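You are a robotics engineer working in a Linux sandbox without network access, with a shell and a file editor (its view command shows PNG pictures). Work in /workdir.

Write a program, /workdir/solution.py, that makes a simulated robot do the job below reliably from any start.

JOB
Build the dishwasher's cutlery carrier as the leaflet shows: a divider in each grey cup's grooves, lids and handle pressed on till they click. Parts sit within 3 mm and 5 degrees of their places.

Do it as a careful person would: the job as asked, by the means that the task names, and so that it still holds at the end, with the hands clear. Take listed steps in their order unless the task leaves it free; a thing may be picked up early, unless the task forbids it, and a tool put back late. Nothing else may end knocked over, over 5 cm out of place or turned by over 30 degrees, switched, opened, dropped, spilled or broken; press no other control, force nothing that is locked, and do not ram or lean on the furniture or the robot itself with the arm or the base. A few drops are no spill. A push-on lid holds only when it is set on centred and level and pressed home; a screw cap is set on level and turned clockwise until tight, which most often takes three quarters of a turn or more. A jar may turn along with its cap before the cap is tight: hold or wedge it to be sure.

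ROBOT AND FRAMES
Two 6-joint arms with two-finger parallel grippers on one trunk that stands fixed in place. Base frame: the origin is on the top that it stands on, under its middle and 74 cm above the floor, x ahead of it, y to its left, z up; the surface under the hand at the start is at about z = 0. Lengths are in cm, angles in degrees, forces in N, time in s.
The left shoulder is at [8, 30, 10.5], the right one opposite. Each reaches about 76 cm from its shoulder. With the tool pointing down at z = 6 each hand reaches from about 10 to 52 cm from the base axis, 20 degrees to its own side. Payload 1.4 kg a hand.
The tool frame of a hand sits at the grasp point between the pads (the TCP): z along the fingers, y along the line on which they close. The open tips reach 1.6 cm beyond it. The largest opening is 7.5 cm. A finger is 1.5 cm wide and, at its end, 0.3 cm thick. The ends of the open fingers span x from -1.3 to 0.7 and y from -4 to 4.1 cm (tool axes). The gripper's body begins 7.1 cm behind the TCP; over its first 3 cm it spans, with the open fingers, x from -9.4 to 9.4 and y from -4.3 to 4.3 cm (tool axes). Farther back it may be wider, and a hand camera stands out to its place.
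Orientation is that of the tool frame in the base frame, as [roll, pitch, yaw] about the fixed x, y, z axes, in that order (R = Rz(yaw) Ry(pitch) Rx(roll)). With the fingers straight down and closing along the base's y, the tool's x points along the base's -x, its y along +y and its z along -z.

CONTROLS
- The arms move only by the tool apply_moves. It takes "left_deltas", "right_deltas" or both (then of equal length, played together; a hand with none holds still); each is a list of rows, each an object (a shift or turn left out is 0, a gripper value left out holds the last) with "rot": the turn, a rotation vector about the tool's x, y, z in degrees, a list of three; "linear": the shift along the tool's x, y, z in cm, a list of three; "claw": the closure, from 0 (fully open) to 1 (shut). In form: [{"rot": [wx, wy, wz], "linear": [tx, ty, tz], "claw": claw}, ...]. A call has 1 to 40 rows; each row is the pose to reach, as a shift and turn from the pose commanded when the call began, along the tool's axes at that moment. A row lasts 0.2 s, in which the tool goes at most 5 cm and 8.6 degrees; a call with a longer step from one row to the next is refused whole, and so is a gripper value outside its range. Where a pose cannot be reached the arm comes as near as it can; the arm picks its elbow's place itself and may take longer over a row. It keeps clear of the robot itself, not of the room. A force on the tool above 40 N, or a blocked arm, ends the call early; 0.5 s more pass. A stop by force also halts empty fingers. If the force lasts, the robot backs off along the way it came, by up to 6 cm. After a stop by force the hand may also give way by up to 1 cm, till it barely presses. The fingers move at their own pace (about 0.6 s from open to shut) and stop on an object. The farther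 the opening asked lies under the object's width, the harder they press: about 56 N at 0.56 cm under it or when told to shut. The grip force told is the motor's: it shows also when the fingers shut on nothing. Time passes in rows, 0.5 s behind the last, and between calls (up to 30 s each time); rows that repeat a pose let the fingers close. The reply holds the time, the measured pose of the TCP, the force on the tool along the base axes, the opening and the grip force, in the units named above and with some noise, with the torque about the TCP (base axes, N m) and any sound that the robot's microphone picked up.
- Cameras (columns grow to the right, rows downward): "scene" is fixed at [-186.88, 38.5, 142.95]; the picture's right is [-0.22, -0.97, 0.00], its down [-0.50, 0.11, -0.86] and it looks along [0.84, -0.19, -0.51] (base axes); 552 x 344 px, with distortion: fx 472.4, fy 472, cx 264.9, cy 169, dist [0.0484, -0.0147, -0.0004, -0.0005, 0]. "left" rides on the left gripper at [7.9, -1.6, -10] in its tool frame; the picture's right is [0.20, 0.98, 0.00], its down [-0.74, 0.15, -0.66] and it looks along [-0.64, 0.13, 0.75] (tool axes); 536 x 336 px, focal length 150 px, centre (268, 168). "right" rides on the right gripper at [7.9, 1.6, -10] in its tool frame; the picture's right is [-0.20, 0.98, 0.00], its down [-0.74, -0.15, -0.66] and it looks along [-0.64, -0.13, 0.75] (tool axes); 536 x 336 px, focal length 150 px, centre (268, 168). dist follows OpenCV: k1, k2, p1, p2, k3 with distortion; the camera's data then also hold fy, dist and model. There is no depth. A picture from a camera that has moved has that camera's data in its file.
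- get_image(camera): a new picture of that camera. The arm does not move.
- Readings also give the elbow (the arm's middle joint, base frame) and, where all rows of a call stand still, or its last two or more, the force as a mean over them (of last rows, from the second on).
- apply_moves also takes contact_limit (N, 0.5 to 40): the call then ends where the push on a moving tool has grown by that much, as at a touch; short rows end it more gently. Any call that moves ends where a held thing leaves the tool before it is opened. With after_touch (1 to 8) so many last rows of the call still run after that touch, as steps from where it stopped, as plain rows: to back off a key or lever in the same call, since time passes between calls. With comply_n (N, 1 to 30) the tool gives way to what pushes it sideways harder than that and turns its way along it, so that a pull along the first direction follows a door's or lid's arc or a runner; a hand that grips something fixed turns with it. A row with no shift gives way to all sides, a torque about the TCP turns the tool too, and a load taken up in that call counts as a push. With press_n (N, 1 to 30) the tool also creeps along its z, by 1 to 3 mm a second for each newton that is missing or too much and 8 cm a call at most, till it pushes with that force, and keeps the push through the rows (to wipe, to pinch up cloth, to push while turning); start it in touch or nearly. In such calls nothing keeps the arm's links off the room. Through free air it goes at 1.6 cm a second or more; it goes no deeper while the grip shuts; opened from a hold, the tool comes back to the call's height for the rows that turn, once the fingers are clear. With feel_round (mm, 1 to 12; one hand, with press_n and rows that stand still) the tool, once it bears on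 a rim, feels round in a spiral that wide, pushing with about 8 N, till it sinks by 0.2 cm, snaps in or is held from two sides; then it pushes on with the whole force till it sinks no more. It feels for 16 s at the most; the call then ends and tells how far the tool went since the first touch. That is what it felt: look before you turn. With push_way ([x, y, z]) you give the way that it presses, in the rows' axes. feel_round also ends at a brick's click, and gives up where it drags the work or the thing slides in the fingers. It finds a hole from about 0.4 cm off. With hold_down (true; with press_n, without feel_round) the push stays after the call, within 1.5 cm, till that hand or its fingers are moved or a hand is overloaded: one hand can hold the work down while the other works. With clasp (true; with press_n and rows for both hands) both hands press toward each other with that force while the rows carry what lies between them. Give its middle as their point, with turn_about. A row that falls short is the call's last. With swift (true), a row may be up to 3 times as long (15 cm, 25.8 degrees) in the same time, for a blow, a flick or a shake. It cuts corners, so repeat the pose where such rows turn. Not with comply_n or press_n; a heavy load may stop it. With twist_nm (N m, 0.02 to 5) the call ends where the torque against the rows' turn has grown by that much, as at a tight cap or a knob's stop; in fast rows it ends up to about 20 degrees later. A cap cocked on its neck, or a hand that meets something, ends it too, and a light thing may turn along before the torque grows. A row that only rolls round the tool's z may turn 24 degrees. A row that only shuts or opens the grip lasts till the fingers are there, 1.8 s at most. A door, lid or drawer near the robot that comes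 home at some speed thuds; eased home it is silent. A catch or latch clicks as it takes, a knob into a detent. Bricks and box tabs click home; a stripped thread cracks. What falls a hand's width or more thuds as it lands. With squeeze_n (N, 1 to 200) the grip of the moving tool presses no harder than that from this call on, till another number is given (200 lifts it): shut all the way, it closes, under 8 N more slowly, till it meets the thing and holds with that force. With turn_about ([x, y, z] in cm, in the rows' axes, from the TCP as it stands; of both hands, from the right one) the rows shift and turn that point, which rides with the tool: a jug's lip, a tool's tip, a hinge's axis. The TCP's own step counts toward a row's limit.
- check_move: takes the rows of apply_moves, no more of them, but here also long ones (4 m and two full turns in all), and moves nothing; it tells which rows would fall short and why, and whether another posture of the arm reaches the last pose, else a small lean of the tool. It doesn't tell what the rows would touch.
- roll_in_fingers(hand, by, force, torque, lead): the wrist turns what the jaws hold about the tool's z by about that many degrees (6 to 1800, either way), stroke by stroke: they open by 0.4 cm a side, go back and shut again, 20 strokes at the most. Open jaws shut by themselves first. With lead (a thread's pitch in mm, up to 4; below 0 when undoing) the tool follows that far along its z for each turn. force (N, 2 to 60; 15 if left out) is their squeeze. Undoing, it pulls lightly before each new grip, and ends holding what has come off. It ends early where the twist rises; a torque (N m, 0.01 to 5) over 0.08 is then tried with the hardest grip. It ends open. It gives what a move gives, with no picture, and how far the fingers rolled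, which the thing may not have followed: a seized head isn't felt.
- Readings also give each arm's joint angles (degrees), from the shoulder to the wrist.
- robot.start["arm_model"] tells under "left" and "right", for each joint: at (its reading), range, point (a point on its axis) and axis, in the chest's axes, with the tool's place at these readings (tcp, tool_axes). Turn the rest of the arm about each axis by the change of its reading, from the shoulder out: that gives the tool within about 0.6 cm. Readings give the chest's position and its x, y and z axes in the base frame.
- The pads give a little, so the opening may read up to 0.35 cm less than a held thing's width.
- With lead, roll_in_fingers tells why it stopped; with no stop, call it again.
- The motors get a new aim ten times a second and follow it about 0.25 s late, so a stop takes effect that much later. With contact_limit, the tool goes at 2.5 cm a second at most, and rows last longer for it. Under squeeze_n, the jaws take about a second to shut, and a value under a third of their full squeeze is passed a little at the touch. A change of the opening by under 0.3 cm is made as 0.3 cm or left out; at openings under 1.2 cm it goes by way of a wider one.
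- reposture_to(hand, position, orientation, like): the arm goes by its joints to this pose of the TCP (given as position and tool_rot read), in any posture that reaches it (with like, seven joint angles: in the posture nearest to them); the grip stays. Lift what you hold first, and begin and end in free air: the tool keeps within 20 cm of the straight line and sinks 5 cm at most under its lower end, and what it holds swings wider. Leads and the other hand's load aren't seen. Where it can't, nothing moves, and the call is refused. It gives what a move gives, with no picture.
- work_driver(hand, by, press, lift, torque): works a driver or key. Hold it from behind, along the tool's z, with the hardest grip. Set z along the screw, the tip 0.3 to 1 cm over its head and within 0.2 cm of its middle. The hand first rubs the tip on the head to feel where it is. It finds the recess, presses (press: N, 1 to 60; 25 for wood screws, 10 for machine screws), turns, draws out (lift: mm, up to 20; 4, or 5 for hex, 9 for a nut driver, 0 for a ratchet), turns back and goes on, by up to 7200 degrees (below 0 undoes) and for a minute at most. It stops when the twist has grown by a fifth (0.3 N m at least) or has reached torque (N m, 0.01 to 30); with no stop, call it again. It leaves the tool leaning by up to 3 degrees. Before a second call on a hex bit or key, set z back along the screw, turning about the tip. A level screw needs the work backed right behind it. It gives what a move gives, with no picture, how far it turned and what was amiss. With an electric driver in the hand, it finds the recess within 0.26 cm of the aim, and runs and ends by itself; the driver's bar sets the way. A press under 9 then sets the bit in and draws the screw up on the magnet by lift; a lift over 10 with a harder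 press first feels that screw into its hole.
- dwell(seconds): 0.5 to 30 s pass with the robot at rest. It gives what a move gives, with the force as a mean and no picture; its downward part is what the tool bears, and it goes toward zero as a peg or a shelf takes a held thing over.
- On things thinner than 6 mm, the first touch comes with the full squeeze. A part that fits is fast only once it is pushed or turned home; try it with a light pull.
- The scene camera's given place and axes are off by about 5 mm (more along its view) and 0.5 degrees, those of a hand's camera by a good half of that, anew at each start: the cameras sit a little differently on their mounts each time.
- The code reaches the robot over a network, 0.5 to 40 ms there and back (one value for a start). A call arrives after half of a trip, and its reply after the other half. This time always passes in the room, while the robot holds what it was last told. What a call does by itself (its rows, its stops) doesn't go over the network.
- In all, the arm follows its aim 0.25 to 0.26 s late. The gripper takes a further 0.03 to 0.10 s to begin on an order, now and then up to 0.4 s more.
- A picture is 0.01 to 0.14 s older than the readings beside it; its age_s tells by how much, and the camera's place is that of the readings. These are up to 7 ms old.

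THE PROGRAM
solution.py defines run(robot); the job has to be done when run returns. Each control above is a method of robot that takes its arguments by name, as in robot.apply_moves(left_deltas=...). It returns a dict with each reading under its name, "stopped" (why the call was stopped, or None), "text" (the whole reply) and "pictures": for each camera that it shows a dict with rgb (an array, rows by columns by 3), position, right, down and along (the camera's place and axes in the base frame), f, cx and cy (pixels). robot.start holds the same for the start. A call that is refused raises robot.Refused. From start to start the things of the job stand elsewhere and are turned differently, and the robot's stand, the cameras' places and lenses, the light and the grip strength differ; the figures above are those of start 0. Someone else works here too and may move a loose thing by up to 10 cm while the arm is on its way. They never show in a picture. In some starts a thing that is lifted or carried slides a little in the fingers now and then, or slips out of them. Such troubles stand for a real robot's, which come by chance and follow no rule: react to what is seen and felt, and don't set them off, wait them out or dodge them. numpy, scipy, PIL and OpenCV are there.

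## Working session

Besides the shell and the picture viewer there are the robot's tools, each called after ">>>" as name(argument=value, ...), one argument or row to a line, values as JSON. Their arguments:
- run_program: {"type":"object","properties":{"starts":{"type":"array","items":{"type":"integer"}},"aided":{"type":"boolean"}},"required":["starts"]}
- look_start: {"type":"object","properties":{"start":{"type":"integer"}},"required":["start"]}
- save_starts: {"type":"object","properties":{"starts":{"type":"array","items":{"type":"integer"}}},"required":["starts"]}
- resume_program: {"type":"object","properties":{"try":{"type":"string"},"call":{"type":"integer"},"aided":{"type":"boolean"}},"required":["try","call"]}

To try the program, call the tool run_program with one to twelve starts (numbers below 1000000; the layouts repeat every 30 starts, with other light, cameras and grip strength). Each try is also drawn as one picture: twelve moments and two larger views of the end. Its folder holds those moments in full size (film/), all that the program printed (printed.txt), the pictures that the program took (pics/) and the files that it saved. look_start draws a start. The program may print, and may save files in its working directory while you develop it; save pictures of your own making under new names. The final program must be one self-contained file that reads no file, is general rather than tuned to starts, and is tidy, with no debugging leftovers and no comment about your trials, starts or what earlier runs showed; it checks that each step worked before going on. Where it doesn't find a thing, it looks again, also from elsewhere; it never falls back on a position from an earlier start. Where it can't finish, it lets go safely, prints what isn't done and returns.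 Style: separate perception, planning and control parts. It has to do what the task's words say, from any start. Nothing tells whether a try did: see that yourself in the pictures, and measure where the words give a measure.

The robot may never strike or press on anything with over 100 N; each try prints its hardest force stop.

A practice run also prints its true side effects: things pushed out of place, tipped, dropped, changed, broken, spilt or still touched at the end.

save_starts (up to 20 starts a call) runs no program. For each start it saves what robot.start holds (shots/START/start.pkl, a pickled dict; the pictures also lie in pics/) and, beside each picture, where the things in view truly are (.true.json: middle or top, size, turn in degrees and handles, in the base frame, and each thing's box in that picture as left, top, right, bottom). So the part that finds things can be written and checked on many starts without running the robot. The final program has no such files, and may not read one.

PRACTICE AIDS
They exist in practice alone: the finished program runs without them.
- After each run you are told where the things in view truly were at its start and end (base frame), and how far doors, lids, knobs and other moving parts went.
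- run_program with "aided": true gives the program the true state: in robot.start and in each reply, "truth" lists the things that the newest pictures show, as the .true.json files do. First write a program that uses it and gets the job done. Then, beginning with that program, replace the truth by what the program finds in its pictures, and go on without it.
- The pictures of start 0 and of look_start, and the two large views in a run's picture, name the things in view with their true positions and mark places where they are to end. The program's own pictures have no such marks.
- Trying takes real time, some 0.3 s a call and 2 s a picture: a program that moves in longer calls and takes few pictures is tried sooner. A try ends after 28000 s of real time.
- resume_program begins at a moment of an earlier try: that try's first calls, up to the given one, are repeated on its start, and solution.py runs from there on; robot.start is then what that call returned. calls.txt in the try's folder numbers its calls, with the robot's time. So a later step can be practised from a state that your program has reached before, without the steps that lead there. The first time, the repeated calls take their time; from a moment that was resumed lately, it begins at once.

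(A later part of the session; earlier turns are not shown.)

```bash
cd /workdir && cat src/d_search.py src/f_control.py
```

```text
class View:
    """A picture, where its camera stood, and what the known things hide in it."""

    def __init__(self, world, picture):
        self.picture = picture
        self.to_camera = picture.to_camera()
        self.nearest = self.paint([box for part in world.parts for box in carry(part.pose(), part.kind.boxes)])

    def paint(self, boxes, values=None):
        """A layer that holds, for each pixel, the value (or else the distance) of the nearest box there."""
        layer = np.full(self.picture.blind.shape, np.inf, np.float32)
        boxes = carry(self.to_camera, np.reshape(boxes, (-1, 8, 3)))
        distances = np.linalg.norm(boxes, axis=2).min(1)
        for k in np.argsort(-distances):
            if boxes[k, :, 2].min() > 0.5:
                hull = cv2.convexHull(np.int32(self.picture.project(boxes[k]) + 0.5))
                cv2.fillConvexPoly(layer, hull, float((distances if values is None else values)[k]))
        return layer

    def seen(self, poses, points):
        """Pixels of a thing's points at each pose, and how much each counts: nothing if hidden, less if far."""
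        points = carry(np.float32(self.to_camera @ poses), np.float32(points))
        pixels, distances = self.picture.project(points), np.linalg.norm(points, axis=-1)
        free = self.picture.shows(points) & (distances < self.picture.lookup(self.nearest, pixels))
        return pixels, free * np.minimum(45 / distances, 1) ** 2


class Hunt:
    """Searches pictures for a thing on the table, together with what stands in it."""

    def __init__(self, world, pictures, root):
        self.views, self.rng = [View(world, picture) for picture in pictures], world.rng
        pieces = [(part.kind, inverse(root.pose()) @ part.pose()) for part in root.members()]
        self.boxes = np.concatenate([carry(pose, kind.boxes) for kind, pose in pieces])
        self.hues = np.concatenate([kind.box_hues for kind, _ in pieces])
        self.probes = np.concatenate([0.6 * self.boxes[:, k] + 0.4 * self.boxes.mean(1) for k in (0, 3, 5, 6)])
        rows = np.concatenate([np.dstack([carry(pose, solid.points), carry(pose, solid.points + 0.2 * solid.along),
                                          solid.outward @ pose[:3, :3].T])[solid.convex]
                               for solid, pose in [(kind.plain, pose) for kind, pose in pieces]])
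        self.edges = np.float32(np.moveaxis(rows[self.rng.permutation(len(rows))[:150]], 2, 0))
        self.enough = 0.6 * np.sqrt(len(pictures))

    def colouring(self, poses):
        """The share of the thing that has the right hue in the pictures, at each pose."""
        right = total = 0
        for view in self.views:
            pixels, weights = view.seen(poses, self.probes)
            right += np.mean(weights * (view.picture.lookup(view.picture.hues, pixels) == np.tile(self.hues, 4)), 1)
            total += weights.mean(1)
        return right / np.maximum(total, self.enough)

    def outline(self, poses, samples=150):
        """How well the thing's edges match the pictures, at each pose."""
        (points, ahead, outward), matched, total = self.edges[:, :samples], 0, 0
        for view in self.views:
            eyes = np.float32(inverse(view.to_camera @ poses)[:, None, :3, 3])
            facing = ((eyes - points) * outward > 0.05).any(2)
            weights = view.seen(poses, points)[1] * facing / (facing.sum(1, keepdims=True) + 1)
            match = view.picture.runs_along(*(carry(np.float32(view.to_camera @ poses), row) for row in (points, ahead)))
            matched, total = matched + (match * weights).sum(1), total + weights.sum(1)
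        return matched / np.maximum(total, self.enough)

    def merit(self, poses):
        return self.outline(poses) + 0.4 * self.colouring(poses)

    def places(self, rest, count):
        """The likeliest distinct poses of the thing resting in one way, with their merits."""
        def poses(rows):
            return on_table(*rows.T) @ rest

        period = 180 if rest[2, 2] > 0.999 else 360
        cells = np.mgrid[-14:64:1.5, -78:50:1.5, 0:1].reshape(3, -1).T
        cells = cells[self.colouring(poses(cells)) > 0.25]
        rows = (cells[:, None] + np.outer(np.arange(0, period, 15), [0, 0, 1])).reshape(-1, 3)
        colouring = self.colouring(poses(rows))
        rows, colouring = rows[colouring > 0.45], colouring[colouring > 0.45]
        rows = rows[np.argsort(-self.outline(poses(rows), 24) - 0.2 * colouring)[:1200]]
        for kept, apart, jitter in ((30, 1.5, 1.0), (10, 2.0, 0.5), (count, 2.5, 0)):
            if not len(rows):
                return []
            merits, best = self.merit(poses(rows)), []
            while len(best) < kept and merits.max() > 0:
                best.append((merits.max(), rows[merits.argmax()]))
                away = rows - best[-1][1]
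                away[:, 2] = ((away[:, 2] + period / 2) % period - period / 2) / 12
                merits[np.linalg.norm(away, axis=1) < apart] = 0
            steps = self.rng.normal(0, jitter, (30, 3)) * [0.6, 0.6, 5] * (np.arange(30) > 0)[:, None]
            rows = np.reshape([row + steps for _, row in best], (-1, 3))
        return [(merit, poses(row[None])[0]) for merit, row in best]

    def quality(self, pose, fits):
        """Rates a fitted pose by its edges, the telling hue inside its outline and other hues just outside it."""
        boxes, hue, counts = carry(pose, self.boxes), self.hues.max(), np.zeros(4)
        for view in self.views:
            body = np.uint8(view.paint(boxes, self.hues) == hue)
            free, right = view.picture.blind == 0, view.picture.hues == hue
            inside = free & (body > 0) & (view.paint(boxes) < view.nearest)
            wide, narrow = (cv2.dilate(body, np.ones((k, k))) for k in (9, 3))
            ring = free & (wide > narrow) & np.isinf(view.nearest)
            counts += right[inside].sum(), inside.sum(), np.sum(~right[ring]), ring.sum()
        inside, outside = counts[::2] / (counts[1::2] + 10)
        sizes = np.array([fit.size for fit in fits])
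        score = sizes @ [fit.score for fit in fits] / (sizes.sum() + 5)
        self.detail = score, self.merit(pose[None])[0], inside, outside
        return score * self.merit(pose[None])[0] * min(inside / 0.8, 1) * (0.3 + 0.7 * outside)


class Sighting:
    """A place in one picture where a thing may be, though the camera's own place is still in doubt."""

    def __init__(self, world, hunt, root, pose):
        view, = hunt.views
        self.world, self.picture, self.kind, self.seen = world, view.picture, root.kind, view.to_camera @ pose
        with world.on_trial(root), world.as_in(self.picture) as hand:
            self.lay(root)
            fit = self.apply(root)
            self.seen = world.seen_from(hand, root)[0]
            self.quality = hunt.quality(inverse(view.to_camera) @ self.seen, [fit])

    def lay(self, root):
        pose = self.picture.hand.camera() @ self.seen
        root.lay(on_table(*pose[:2, 3], heading(pose)), 10)

    def apply(self, root):
        """Takes the thing to lie in this line of sight and fits it there."""
        sightline = shift(*self.kind.middle)
        sightline[:3, :3] = Rotation.align_vectors(inverse(self.seen)[:3, 3] - self.kind.middle, [0, 0, 1])[0].as_matrix()
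        information = np.linalg.inv(spread(0.5, 0.5, 4, 4, 4, 4, about=sightline))
        self.world.absorb(self.picture.hand, root, self.seen, information, np.zeros(6))
        return self.world.fit(self.picture.hand, self.picture, root)

    def shows(self, root):
        """Whether this is a known thing seen again; if so, the sighting takes over which way round it is."""
        pose, jacobian = self.world.seen_from(self.picture.hand, root)
        covariance = jacobian @ self.world.covariance @ jacobian.T + spread(0.4, 0.4, 0.4, 2, 2, 2)
        for seen in self.seen @ turn("z", [0, 180]):
            miss = to_twist(inverse(pose) @ seen)
            if miss @ np.linalg.solve(covariance, miss) < 20:
                self.seen = seen
                return True
        return False


def taken(world, root, pose):
    """Whether a thing at this pose would stand in another one that is already known."""
    return any(np.mean(np.all(np.abs(carry(inverse(part.pose()) @ pose, root.kind.dots) - part.kind.middle)
                              < part.kind.plain.high - part.kind.middle, 1)) > 0.1
               for part in world.parts if part.root() is not root)


def calibrate(world, pictures):
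    """Finds the green and blue things picture by picture, the clearest first, which ties the cameras together."""
    roots = {root.kind: root for root in world.missing() if root.kind in (GREEN_CUP, *LIDS)}
    sightings = []
    for picture, root in itertools.product(pictures, roots.values()):
        hunt = Hunt(world, [picture], root)
        sightings += [Sighting(world, hunt, root, pose) for merit, pose in hunt.places(np.eye(4), 3) if merit > 0.7]
    for sighting in sorted(sightings, key=lambda sighting: -sighting.quality):
        if sighting.quality < 0.45:
            break
        with world.as_in(sighting.picture) as hand:
            root = next(filter(sighting.shows, world.all(sighting.kind)), None)
            spare = [part for part in world.missing() if part.kind is sighting.kind]
            if root is None and spare and not taken(world, spare[0], hand.camera() @ sighting.seen):
                root = spare[0]
                sighting.lay(root)
            if root:
                sighting.apply(root)
    for root in reversed(world.parts):
        if taken(world, root, root.pose()):
            root.lose()


def fit_in_all(world, pictures, root, pose):
    """Takes a thing to lie about there and fits it and what stands in it in each picture, the nearest first."""
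    root.lay(pose, 0.5)
    fits = []
    for picture in sorted(pictures, key=lambda picture: -picture.size_of(root.kind, picture.to_camera() @ pose))[:6]:
        with world.as_in(picture) as hand:
            fits += [world.fit(hand, picture, part) for part in world.largest_first(hand, picture) if part.root() is root]
    return fits


def find(world, pictures, root):
    """Searches the pictures together for a missing thing and, if it shows, tracks it from then on."""
    hunt = Hunt(world, pictures, root)
    places = [place for rest in root.kind.rests for place in hunt.places(rest, 3) if not taken(world, root, place[1])]
    rated = []
    for merit, pose in sorted(places, key=lambda place: -place[0])[:3]:
        with world.on_trial(root):
            fits = fit_in_all(world, pictures, root, pose)
            rated.append((hunt.quality(root.pose(), fits), root.pose(), hunt.detail))
    quality, pose, _ = max(rated, key=lambda entry: entry[0], default=(0, None, 0))
    world.log = rated
    if quality > root.kind.least_quality:
        fit_in_all(world, pictures, root, pose)
    return root.found


# ======================================================================================
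# Control
# ======================================================================================

class Arm:
    """Moves one arm and keeps the world's readings up to date."""

    FRICTION = np.array([0.2, 0.25, 0.25, 0.25, 0.3, 0.25])
    STIFFNESS = np.array([80, 80, 80, 10, 10, 10])

    def __init__(self, robot, world, side):
        self.robot, self.world, self.side = robot, world, side
        self.hand = world.hands[side]
        self.hand.read(robot.start)
        self.aim, self.trim = self.hand.joints, np.zeros(6)
        self.clicked, self.latest = False, None

    def listen(self, reply):
        self.clicked |= "snap" in reply["text"]
        return reply

    def play(self, postures, opening=None, **options):
        """Commands these postures, one to a row. Returns False if the arm was stopped."""
        for first in range(0, len(postures), 40):
            batch = np.array(postures[first:first + 40])
            tools = link_frames(self.hand.sign, np.vstack([self.aim, batch]))[-1]
            rows = [{"linear": twist[:3].tolist(), "rot": np.degrees(twist[3:]).tolist()}
                    for twist in map(to_twist, inverse(tools[0]) @ tools[1:])]
            if opening is not None:
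                rows[0]["claw"] = float(1 - opening / OPEN)
            try:
                reply = self.listen(self.robot.apply_moves(**{self.side + "_deltas": rows}, **options))
            except self.robot.Refused as refusal:
                raise Setback(f"a move was refused: {refusal}") from refusal
            for hand in self.world.hands.values():
                hand.read(reply)
            stopped = reply["stopped"] or "out of reach" in reply["text"]
            self.aim, self.trim = (self.hand.joints, np.zeros(6)) if stopped else (batch[-1], self.trim)
            self.check_load()
            if stopped:
                return False
        return True

    def check_load(self):
        part = self.world.load(self.hand)
        if part and not self.holds(self.hand.grip):
            part.lose()
            raise Setback(f"the {part.kind.name} slipped out of the fingers")

    def holds(self, grip):
        return max(grip.width - 0.4, 0.1) < self.hand.opening < grip.width + 0.3

    def follow(self, corners, speed=4.0, **options):
        """Runs through postures at up to `speed` cm a row, starting and ending gently."""
        path = np.concatenate([beads_of_joints(a, b, 0.5) for a, b in zip(corners, corners[1:])])
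        tools = link_frames(self.hand.sign, path)[-1]
        steps = inverse(tools[:-1]) @ tools[1:]
        turns = np.degrees(Rotation.from_matrix(steps[:, :3, :3]).magnitude())
        rows = np.r_[0, np.cumsum(np.maximum(np.linalg.norm(steps[:, :3, 3], axis=1) / speed, turns / min(7.5, 4 * speed)) + 1e-6)]
        count = int(np.ceil(rows[-1])) + 1 + 2 * (rows[-1] > 0.7)
        paces = np.minimum(np.minimum(np.arange(1, count + 1), np.arange(count, 0, -1) - 0.3) / 2.5, 1)
        marks = np.cumsum(paces) / paces.sum() * rows[-1]
        return self.play(np.stack([np.interp(marks, rows, joint) for joint in path.T], 1), **options)

    def travel(self, goal, opening=None):
        """Goes to a posture round whatever is in the way."""
        load, dots = self.world.load(self.hand), finger_dots(max(self.hand.opening, opening or 0))
        if load:
            dots = np.concatenate([dots, carry(load.local(), load.kind.dots)])
        corners = Room(self.world, self.hand).route(self.hand.joints, goal, dots, self.world.rng)
        self.trim = np.zeros(6)
        if not self.follow([self.aim, *corners[1:]], 3.0 if load else 4.0, opening=opening):
            raise Setback(f"the {self.side} arm was stopped on its way")
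        if not load and np.abs(self.aim - self.hand.joints).max() > 1.0:
            self.aim = self.hand.joints

    def joints_for(self, tool):
        joints = self.hand.joints_for(tool)
        if np.min(joint_room(joints)) < 0.7:
            raise Setback(f"out of the {self.side} arm's reach")
        return joints

    def slide(self, *tools, speed=1.5, **options):
        """Takes the tool along straight lines, leading each joint by what its friction holds back."""
        corners = [self.aim]
        last, joints = self.hand.pose(), self.hand.joints
        for tool in tools:
            count = int(np.ceil(max(np.divide(gap(last, tool), (1.0, 3.0))) + 1e-6))
            postures = self.joints_for(np.array([between(last, tool, (k + 1) / count) for k in range(count)]))
            leads = self.FRICTION * np.tanh(np.diff(np.vstack([joints, postures]), axis=0) / 0.08)
            corners += list(postures + self.trim + leads)
            last, joints = tool, postures[-1]
        return self.follow(corners, speed, **options)

    def settle(self, tool, within=0.1, point=np.zeros(3), tries=3):
        """Slides to a pose and corrects till a point of the tool lies that near its place."""
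        for _ in range(tries):
            if not self.slide(tool):
                raise Setback(f"the {self.side} hand met something")
            self.trim = np.clip(self.trim + 0.5 * (self.joints_for(tool) - self.hand.joints), -1.5, 1.5)
            miss = carry(self.hand.pose(), point[None])[0] - carry(tool, point[None])[0]
            if np.linalg.norm(miss * [1, 1, 0.7]) < within and gap(self.hand.pose(), tool)[1] < 0.7:
                break

    def press(self, point):
        """Pushes straight down on a point, harder and harder till something clicks, and tells whether it did.

        Each soft joint is led by as much as it takes to bring up the force.
        """
        rest = self.hand.joints + self.trim
        axes = joint_axes(self.hand.sign, self.hand.frames(self.hand.joints))
        per_newton = -np.degrees((axes[2] + axes[3] * point[1] - axes[4] * point[0]) / 100 / self.STIFFNESS)
        for newtons in (10, 18, 24, 29, 34, 39):
            clicked_before = self.clicked
            if not self.follow([self.aim, rest + newtons * per_newton], 0.6) or clicked_before:
                break
        self.follow([self.aim, rest], 1.0)
        return self.clicked

    def rise(self):
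        """Takes the gripper's body straight up from where it starts, then draws the arm in."""
        start, body = link_frames(self.hand.sign, self.aim)[-1], shift(-3, 0, -8)
        outward = turn("z", -self.hand.sign * self.aim[0])
        postures = []
        for share in np.linspace(0.1, 1, 10):
            pose = raised(start @ body, share * max(34 - (start @ body)[2, 3], 0))
            pose[:3, :3] = (outward @ turn("y", -35 * share) @ inverse(outward) @ pose)[:3, :3]
            postures.append(solve_joints(self.hand.sign, pose @ inverse(body)))
        self.follow([self.aim, *postures, survey_joints(self.hand.sign, self.aim[0])])

    def grip(self):
        self.play([self.aim], 0, squeeze_n=40)

    def set_opening(self, opening, **options):
        self.play([self.aim] * 2, opening, **options)

    def picture(self):
        shot = self.listen(self.robot.get_image(camera=self.side))["pictures"][self.side]
        self.latest = Picture(shot, self.hand)
        return self.latest

    def look(self, *wanted):
        return self.world.track(self.hand, self.picture(), wanted)
```

```bash
cd /workdir && cat src/e_planning.py
```

```text
# ======================================================================================
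# Planning
# ======================================================================================

class Room:
    """What one arm has to keep clear of, with the other one parked or where it is."""

    FAR = 4.0

    def __init__(self, world, hand, without=(), other_parked=False):
        self.hand, other = hand, world.other(hand)
        self.things = [(part.kind, np.float32(inverse(part.pose()))) for part in world.parts
                       if part.parent is not hand and part not in without] + [(TRUNK, np.eye(4))]
        frames = other.frames(parked_joints(other.sign) if other_parked else other.joints)
        self.other = [np.float32(row[::2]) for row in arm_balls(frames)]

    def gaps(self, points, radii=0.0):
        """How far the balls of each row stay from all things, up to FAR."""
        points, radii = np.float32(points), np.broadcast_to(np.float32(radii), points.shape[1])
        gaps, reach = np.full(points.shape[:2], self.FAR), self.FAR + radii[:, None]
        for kind, to_own in self.things:
            own = carry(to_own, points)
            near = np.nonzero(((own > kind.plain.low - reach) & (own < kind.plain.high + reach)).all(2))
            gaps[near] = np.minimum(gaps[near], kind.distance(own[near]) - radii[near[1]])
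        return gaps.min(1)

    def clearance(self, joints, dots, floor=0.0):
        """The least gap at each posture. The dots, in the tool frame, outline the fingers and what they hold."""
        frames = self.hand.frames(joints)
        centres, radii = arm_balls(frames)
        dots = carry(frames[-1], dots)
        to_other = np.linalg.norm(np.float32(centres[:, ::2, None]) - self.other[0], axis=3) - self.other[1]
        to_base = np.linalg.norm(centres[:, 13:] - arm_base(self.hand.sign)[:3, 3], axis=2) - radii[13:]
        return np.minimum.reduce([self.gaps(centres, radii), self.gaps(dots),
                                  (centres[..., 2] - radii).min(1) - 3, dots[..., 2].min(1) - floor,
                                  (to_other.min(2) - radii[::2]).min(1) - 3, to_base.min(1) - 7])

    def aloft(self, postures, dots):
        """Which postures are free and keep the hand above whatever else may stand on the table."""
        high = self.hand.frames(postures)[-1][:, 2, 3] > 16
        high[high] = self.clearance(postures[high], dots, floor=2.5) > 2
        return high

    def route(self, start, goal, dots, rng):
        """Postures that lead from start to goal through free air: two trees grow from the ends till they meet."""
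        at_start, at_goal = self.clearance(np.array([start, goal]), dots, floor=2.5)

        def farthest(a, b):
            path = beads_of_joints(a, b)
            from_start, to_goal = (np.abs(path - end).max(1) for end in (start, goal))
            needed = np.minimum(np.minimum(at_start + from_start / 15, at_goal + to_goal / 15) - 0.2, 1.5)
            blocked = np.nonzero(self.clearance(path, dots, floor=2.5) < needed)[0]
            return path[max(blocked[0] - 2, 0)] if len(blocked) else b

        def straightened(corners):
            stops = np.concatenate([np.linspace(a, b, 4)[:-1] for a, b in zip(corners, corners[1:])] + [corners[-1:]])
            kept = [0]
            while kept[-1] < len(stops) - 1:
                kept.append(next(k for k in range(len(stops) - 1, kept[-1], -1)
                                 if k == kept[-1] + 1 or np.allclose(farthest(stops[kept[-1]], stops[k]), stops[k])))
            return stops[kept]

        if np.allclose(farthest(start, goal), goal):
            return [start, goal]
        vias = (start + rng.uniform(-0.1, 1.1, (500, 6)) * (goal - start) + rng.normal(0, 1, (500, 6)) * [8, 10, 10, 10, 15, 20]
                + rng.uniform(0, 1, (500, 6)) * [0, -30, -10, -30, 0, 0])
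        vias = np.clip(vias, JOINT_LOW + 4, JOINT_HIGH - 4)
        vias = vias[self.aloft(vias, dots)]
        trees = [[start]], [[goal]]
        for count, via in enumerate(sorted(vias, key=lambda via: effort(start, via) + effort(via, goal))):
            for tree in trees[::(-1) ** count]:
                chain = min(tree, key=lambda chain: effort(chain[-1], via))
                via = farthest(chain[-1], via)
                tree.append(chain + [via])
            if np.allclose(trees[0][-1][-1], trees[1][-1][-1]):
                return straightened(straightened(trees[1][-1] + trees[0][-1][-2::-1])[::-1])
        raise Setback(f"no free way for the {self.hand.side} arm")


def effort(start, end):
    return np.linalg.norm((end - start) * [1, 1, 1, 0.7, 0.5, 0.3])


def beads_of_joints(start, end, step=2.0):
    count = int(np.ceil(np.max(np.abs(end - start) * [1, 1, 1, 0.7, 0.5, 0.4]) / step)) + 1
    return np.linspace(start, end, max(count, 2))


def finger_dots(opening, shut=None):
    """Points along the edges of both fingers, in the tool frame, and along their ends while they close that far."""
    stages = [(opening, 8)] + [(width, 4) for width in np.arange(shut or opening, opening, 0.6)]
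    return np.concatenate([beads(corners[k], corners[k + 4], 0.6)
                           for width, edges in stages for corners in finger_corners(width) for k in range(edges)])


def survey_joints(sign, swing, roll=0):
    """A high posture that looks over the table; swing turns the arm toward the trunk and roll the camera."""
    joints = solve_joints(sign, pointing_down([26, 30 * sign, 26], 0, 30))
    joints[[0, 5]] = swing, roll
    return joints


def parked_joints(sign):
    return survey_joints(sign, -25)


SWEEP = [(-50, 100), (-10, 100), (30, 100), (70, 90), (80, 30), (65, -100), (15, -100), (-35, -100)]


def side_views(world, picture, entry):
    """Postures from which the picture's camera sees the whole handle go in, the squarest views first."""
    def merits(postures):
        tools = hand.frames(postures)[-1]
        cameras = tools @ hand.mount()
        rays, seen = targets - cameras[:, None, :3, 3], carry(inverse(cameras), targets)
        distances = np.linalg.norm(rays, axis=2)
        shown = picture.shows(seen) & (seen[..., 2] > 0.55 * distances)
        apart = np.min([HANDLE.distance(carry(inverse(pose), tools[:, :3, 3])) for pose in poses], 0) > 9
        return apart * shown.mean(1) ** 3 * np.mean(np.abs(rays @ poses[1, :3, 1]) / distances ** 2, 1)

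    hand, room = picture.hand, Room(world, picture.hand)
    poses = np.array([entry.poised(), entry.pose(entry.seat.depth)])
    targets = carry(poses, np.array(list(itertools.product((-14, 14), [0], (0, 9, 17.6))) + [(0, 0, 17.6)])).reshape(-1, 3)
    postures = world.rng.uniform([-40, -30, 30, -60, 25, -112], [110, 80, 150, 82, 155, 112], (30000, 6))
    for jitter in (6, 3, 0):
        postures = postures[np.argsort(-merits(postures))[:1500]]
        postures = postures[room.aloft(postures, finger_dots(hand.opening))][:60]
        if jitter:
            postures = (postures + world.rng.normal(0, jitter, (60, *postures.shape))).reshape(-1, 6)
            postures = np.clip(postures, JOINT_LOW + 8, JOINT_HIGH - 8)
    return postures


class Grip:
    """A way to hold a part: the tool's pose in the part's axes, the width held, the opening and the way back."""

    def __init__(self, kind, pose, width, opening, cost=0.0):
        self.pose, self.width, self.opening, self.cost = pose, width, opening, cost
        self.back = inverse(pose) @ raised(pose, 3.4) if kind is HANDLE else shift(0, 0, -4.6)


@functools.cache
def grips_of(kind):
    """All grips on a part that leave fingers and camera clear of the rest of it."""
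    if kind in CUPS:
        ways = [((side * 2.75, y, 8.9), 90, 0.3, 2.6, 0) for side in (1, -1) for y in (-2, 2)]
        ways += [((0, side * 4.35, z), 0, 0.3, 2.6, cost) for side in (1, -1) for z, cost in ((8.9, 0.3), (9.4, 0.8))]
    elif kind in LIDS:
        ways = [((0, 0, 2.8), 0, 1.15, 3.2, 0), ((0, 0, 2.8), 90, 3.0, 5.2, 0.8)]
    elif kind is DIVIDER:
        ways = [((0, 0, z), 0, 0.27, 2.2, cost) for z, cost in ((8.2, 0), (8.7, 0.5))]
    else:
        ways = [((x, 0, 16.5), 0, 2.35, 5.0, abs(x) / 3) for x in (-4.3, 0, 4.3)]
    grips = [Grip(kind, pointing_down(point, facing + about, pitch), width, opening,
                  cost + abs(pitch - 15) / 20 + max(pitch - 30, 0) / 12)
             for point, facing, width, opening, cost in ways
             for about in (0, 180) for pitch in (-20, -10, 0, 10, 17, 24, 30, 36, 43, 50)]
    camera = beads(*ARM_BALLS[-1][1:], 1.0)
    return [grip for grip in grips if kind.distance(carry(grip.pose, finger_dots(grip.opening))).min() > 0.1
            and np.all(kind.distance(carry(grip.pose, camera[:, :3])) > camera[:, 3])]


class Place:
    """Where a part is taken or left, and the poses by which it gets there."""

    def __init__(self, pose, way=(), entry=None):
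        self.pose, self.way, self.entry = pose, list(way) or [raised(pose, 3)], entry


class Entry:
    """How a part goes into its seat: leaning, it dips in with one corner, is drawn to the walls and set upright."""

    def __init__(self, seat, corner, flip):
        self.seat, self.corner, self.flip = seat, np.array(corner), turn("z", flip)
        self.half, self.leans, self.dip, self.back, self.over = self.figures(seat.kind)
        self.tip = shift(*self.corner * self.half, 0)

    @staticmethod
    def figures(kind):
        """Half the entering size, the leans, the dip, and the corner's offsets before and after it is drawn."""
        if kind in CUPS:
            return (2.9, 4.5), (8, 5), 0.65, (-0.25, -0.35), (0.3, 0.25)
        if kind in LIDS:
            return (2.55, 4.15), (7, 4.5), 0.55, (-0.35, -0.35), (0.25, 0.25)
        if kind is DIVIDER:
            return (2.55, 0), (12, 0), 0.55, (-0.6, 0), (0.35, 0)
        return (13.75, 1.0), (0, 16), 0.9, (0, -0.4), (0, 0.5)

    def pose(self, height, toward=(0, 0), leaning=(0, 0)):
        """The part's pose with its leading corner that high over its final place."""
        about_y, about_x = self.corner * self.leans * leaning
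        at_tip = shift(*self.corner * toward, height) @ turn("y", about_y) @ turn("x", -about_x)
        return self.seat.pose() @ self.tip @ at_tip @ inverse(self.tip) @ self.flip

    def approach(self):
        """Poses that lead to the waiting one; the handle comes in from the side, astride the cups."""
        aside = [self.pose(self.seat.depth + 2, (0, 8 * self.corner[0]), (1, 1))]
        return aside * (self.seat.kind is HANDLE) + [self.waiting()]

    def waiting(self):
        return self.pose(self.seat.depth + 1.5, (0.7 * (self.seat.kind in CUPS), 0), (1, 1))

    def poised(self):
        return self.pose(self.seat.depth + 0.35, self.back, (1, 1))

    def stages(self, sweep):
        """For each rim that the part has to pass, its paths as speed and poses.

        In the direction in which no leaning helps, the part is swept to and fro on the rim till it drops in.
        """
        def feel(height, toward=(0, 0), leaning=(0, 0)):
            return [self.pose(height, toward + way * sweep * unguided, leaning) for way in (0, 1, -1, 0)]

        low, drawn, unguided = self.seat.depth - self.dip, (self.back[0], self.over[1]), np.equal(self.leans, 0)
        dip = [self.pose(low, self.back, (1, 1))]
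        rise = [self.pose(low, drawn, (1, 1)), self.pose(low, drawn, (1, 0)), self.pose(low, (self.over[0], 0), (1, 0)),
                self.pose(low, (self.over[0], 0)), self.pose(max(low - 0.3, 0))]
        if self.seat.depth > GROOVE_DEPTH:
            return [[(0.4, dip + rise)], [(0.15, feel(GROOVE_DEPTH - 0.35) + [self.pose(GROOVE_DEPTH - 0.9)])]]
        if unguided.any():
            return [[(0.15, feel(low, self.back, (1, 1))), (0.4, rise + [self.pose(low - 0.8)])]]
        return [[(0.4, dip + rise)]]

    def reached(self, pose, wanted):
        """Whether a part at this pose is about as low as wanted, and not beside the seat."""
        aside = np.abs((inverse(self.seat.pose()) @ pose)[:2, 3])
        return (self.height(pose) < self.height(wanted) + (1.0 if self.seat.kind is HANDLE else 0.52)
                and np.all(aside < (0.7, 0.35 if self.seat.kind is DIVIDER else 0.7)))

    def height(self, pose):
        """How far the highest corner of a part at this pose is above its final place."""
        return carry(inverse(self.seat.pose()) @ pose, CUBE * [*self.half, 0])[:, 2].max()

    def place(self):
        return Place(self.pose(0), self.approach() + [self.poised(), self.pose(self.seat.depth)], self)


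class Seat:
    """A place in the carrier or a stand: what goes there, into which part, how deep, and with how much play."""

    def __init__(self, kind, holder, local, depth, play):
        self.kind, self.holder, self.local, self.depth, self.play = kind, holder, local, depth, play
        self.slack = play + (kind not in CLICKING) * spread(0, 0, 0.5, 0.5, 0.5, 0)
        self.part, self.pushes = None, 0

    def pose(self):
        return self.holder.pose() @ self.local

    def fill(self, part, doubt=0.0):
        """Takes the part to sit here, or up to about `doubt` higher."""
        self.part = part
        part.put(self.holder, self.local, self.play + spread(0, 0, doubt, 0, 0, 0), self.slack)

    def rise(self):
        """How high its part stands above its place."""
        return (inverse(self.local) @ self.part.local())[2, 3]

    def places(self):
        both = Entry.figures(self.kind)[1][1] > 0
        return [Entry(self, (x, y), flip).place() for x in (1, -1) for y in (1, -1)[:1 + both] for flip in (0, 180)]


class Step:
    """One hand takes a part with a grip and leaves it at a place."""

    def __init__(self, part=None, hand=None, grip=None, place=None, cost=np.inf):
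        self.part, self.hand, self.grip, self.place, self.cost = part, hand, grip, place, cost


class Mover:
    """Finds the best way to bring one part somewhere, setting it down in between if need be."""

    RELAY_COST = 2.0

    def __init__(self, world, part, along=(), whim=0.0):
        self.part, self.grips = part, grips_of(part.kind)
        self.held = isinstance(part.parent, Hand)
        if self.held:
            grip = part.parent.grip
            self.grips = self.grips + [Grip(part.kind, inverse(part.local()), grip.width, grip.opening)]
        self.options = [(hand, grip) for hand in world.hands.values() for grip in self.grips]
        self.grip_costs = [grip.cost for _, grip in self.options] + world.rng.uniform(0, whim, len(self.options))
        self.rooms = {hand: Room(world, hand, [part, *along], other_parked=True) for hand in world.hands.values()}
        self.room = next(iter(self.rooms.values()))

    def postures(self, place):
        """The joints for every hand and grip: at the place, drawn back from it and on the way to it."""
        tools = np.array([[place.pose @ grip.pose, place.pose @ grip.pose @ grip.back, *place.way @ grip.pose]
                          for grip in self.grips])
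        return np.concatenate([hand.joints_for(tools) for hand in self.rooms])

    def reach_costs(self, place):
        """Joints near their limits count against a way, as does, for an entry, a stretched and so less steady arm."""
        joints = self.postures(place)
        room = joint_room(joints).min(1)
        stretch = [np.linalg.norm((place.pose - arm_base(hand.sign))[:2, 3]) for hand, _ in self.options]
        costs = 8 / np.maximum(room, 1) + np.abs(joints[:, 0, 4] - 90) / 40
        return np.where(room > 3 - self.held, costs + bool(place.entry) * (np.maximum(stretch, 41) - 41) / 2.5, np.inf)

    def costs(self, place, wanted=True):
        """What speaks against each of the wanted hands and grips at a place."""
        costs, joints = np.where(wanted, self.reach_costs(place), np.inf), self.postures(place)
        groups = [(hand, grip.opening, grip.width) for hand, grip in self.options]
        for (hand, *widths), group in itertools.groupby(np.nonzero(costs < np.inf)[0], lambda k: groups[k]):
            index = list(group)
            gaps = self.rooms[hand].clearance(joints[index].reshape(-1, 6), finger_dots(*widths)).reshape(len(index), -1).min(1)
            costs[index] += np.where(gaps > 0.2, 0.4 / np.maximum(gaps, 0.1), np.inf)
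        return costs

    def fits(self, place):
        """Whether the part itself finds room on its way to an entry."""
        return self.room.gaps(carry(np.array(place.way[:-1]), self.part.kind.dots)).min() > 0.05

    def taking(self):
        if self.held:
            return np.array([0 if option == (self.part.parent, self.grips[-1]) else np.inf for option in self.options])
        return self.costs(Place(self.part.pose())) + self.grip_costs

    def direct(self, goals):
        steps = [Step(self.part, *self.options[costs.argmin()], goal, costs.min()) for goal in goals
                 for costs in [self.taking + self.costs(goal, self.taking < np.inf)]]
        return cheapest(steps)

    def spots(self, avoid=(), count=7):
        """Free places on the table in front of the robot, the roomiest first, each turned in many ways."""
        grid = np.array(list(itertools.product(range(16, 42, 2), range(-24, 15, 2), [1.0])))
        ring = carry(turn("z", np.arange(0, 360, 20)), np.array([[3.0, 0, 0], [5.5, 0, 0]])).reshape(-1, 3)
        merits = self.room.gaps(grid[:, None] + ring)
        merits = np.where(merits > 0.6, merits - np.abs(grid[:, 0] - 28) / 15, -np.inf)
        for point in avoid:
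            merits[np.linalg.norm(grid[:, :2] - point[:2], axis=1) < 8] = -np.inf
        spots = []
        while len(spots) < count and merits.max() > -np.inf:
            spots.append(grid[np.argmax(merits)])
            merits[np.linalg.norm(grid - spots[-1], axis=1) < 6] = -np.inf
        return [Place(on_table(*spot[:2], yaw)) for spot in spots for yaw in range(0, 360, 30)]

    def relayed(self, goals):
        """The first step of the best way over a spot on the table."""
        leaving = np.min([self.costs(goal) for goal in goals], 0) + self.grip_costs
        spots = self.spots()
        wanted = np.minimum(self.taking, leaving) < np.inf
        table = np.array([self.reach_costs(spot) for spot in spots])
        checked = set()
        while len(spots):
            totals = (table + self.taking).min(1) + (table + leaving).min(1) + self.RELAY_COST
            best = np.argmin(totals)
            if best in checked or totals[best] == np.inf:
                return Step(self.part, *self.options[np.argmin(table[best] + self.taking)], spots[best], totals[best])
            table[best] = self.costs(spots[best], wanted)
            checked.add(best)
        return Step()


def cheapest(steps):
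    return min(steps, key=lambda step: step.cost, default=Step())


def choose_step(world, parts, seat, whim):
    """The best next step toward getting one of the parts into the seat; with whim, other grips get their turn."""
    movers = [Mover(world, part, whim=whim) for part in parts]
    goals = list(filter(movers[0].fits, seat.places()))
    step = cheapest([mover.direct(goals) for mover in movers])
    if step.cost > 5 and goals and seat.kind in CUPS + LIDS:
        return cheapest([step] + [mover.relayed(goals) for mover in movers])
    return step


HANDY_YAW = 76


def awkwardness(x, y, yaw):
    """How far the carrier stands from where the arms reach it best from above."""
    return np.hypot(x - 22, 0.7 * (y + 10)) + np.maximum(np.abs(yaw % 180 - HANDY_YAW) - 10, 0) / 4


def haul_paths(world, frame):
    """Ways of the carrier to a handier place, the best first: its poses, the points swept and the lids in the way."""
    members, start = frame.members(), np.r_[frame.pose()[:2, 3], heading(frame.pose())]
    lids = [part for part in world.parts if part.kind in LIDS and part.parent is None]
    room = Room(world, world.hands["right"], members + lids)
    dots = np.concatenate([carry(inverse(frame.pose()) @ part.pose(), part.kind.dots[::3]) for part in members])
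    goals = np.mgrid[18:31:2, -28:-3:2, 56:110:10].reshape(3, -1).T.astype(float)
    goals[:, 2] = start[2] + (goals[:, 2] - start[2] + 90) % 180 - 90
    gains = awkwardness(*start) - awkwardness(*goals.T) - np.linalg.norm((goals - start) * [1, 1, 0.25], axis=1) / 10
    options = []
    for gain, goal in sorted(zip(gains, goals), key=lambda pair: -pair[0])[:150]:
        path = on_table(*np.linspace(start, goal, 9).T)
        swept = carry(path, dots)
        gaps = [room.gaps(swept)] + [lid.kind.distance(carry(inverse(lid.pose()), swept.reshape(-1, 3)))
                                     .reshape(9, -1).min(1) for lid in lids]
        blocked, *met = [np.any(row < np.minimum(row[0] - 0.1 + np.arange(9) / 4, 1.2)) for row in gaps]
        if not blocked and gain - 3 * sum(met) > 1.5:
            options.append((gain - 3 * sum(met), path[1:], swept, list(itertools.compress(lids, met))))
    return [option[1:] for option in sorted(options, key=lambda option: -option[0])]


def choose_haul(world, frame):
    """The best step toward drawing the carrier to a handier place: by one of its parts, or a lid out of the way."""
    members = frame.members()
    movers = [(Mover(world, part).taking, Mover(world, part, members)) for part in members if part.kind is not DIVIDER]
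    for path, swept, lids in haul_paths(world, frame)[:10]:
        steps = []
        for taking, mover in movers:
            way = path @ inverse(frame.pose()) @ mover.part.pose()
            costs = taking + mover.costs(Place(way[-1], way), taking < np.inf)
            steps.append(Step(mover.part, *mover.options[costs.argmin()], Place(way[-1], way), costs.min()))
        if lids:
            mover = Mover(world, lids[0])
            steps = [mover.direct(mover.spots(swept.reshape(-1, 3)[::5]))]
        if cheapest(steps).cost < 8:
            return cheapest(steps)
    return Step()
```

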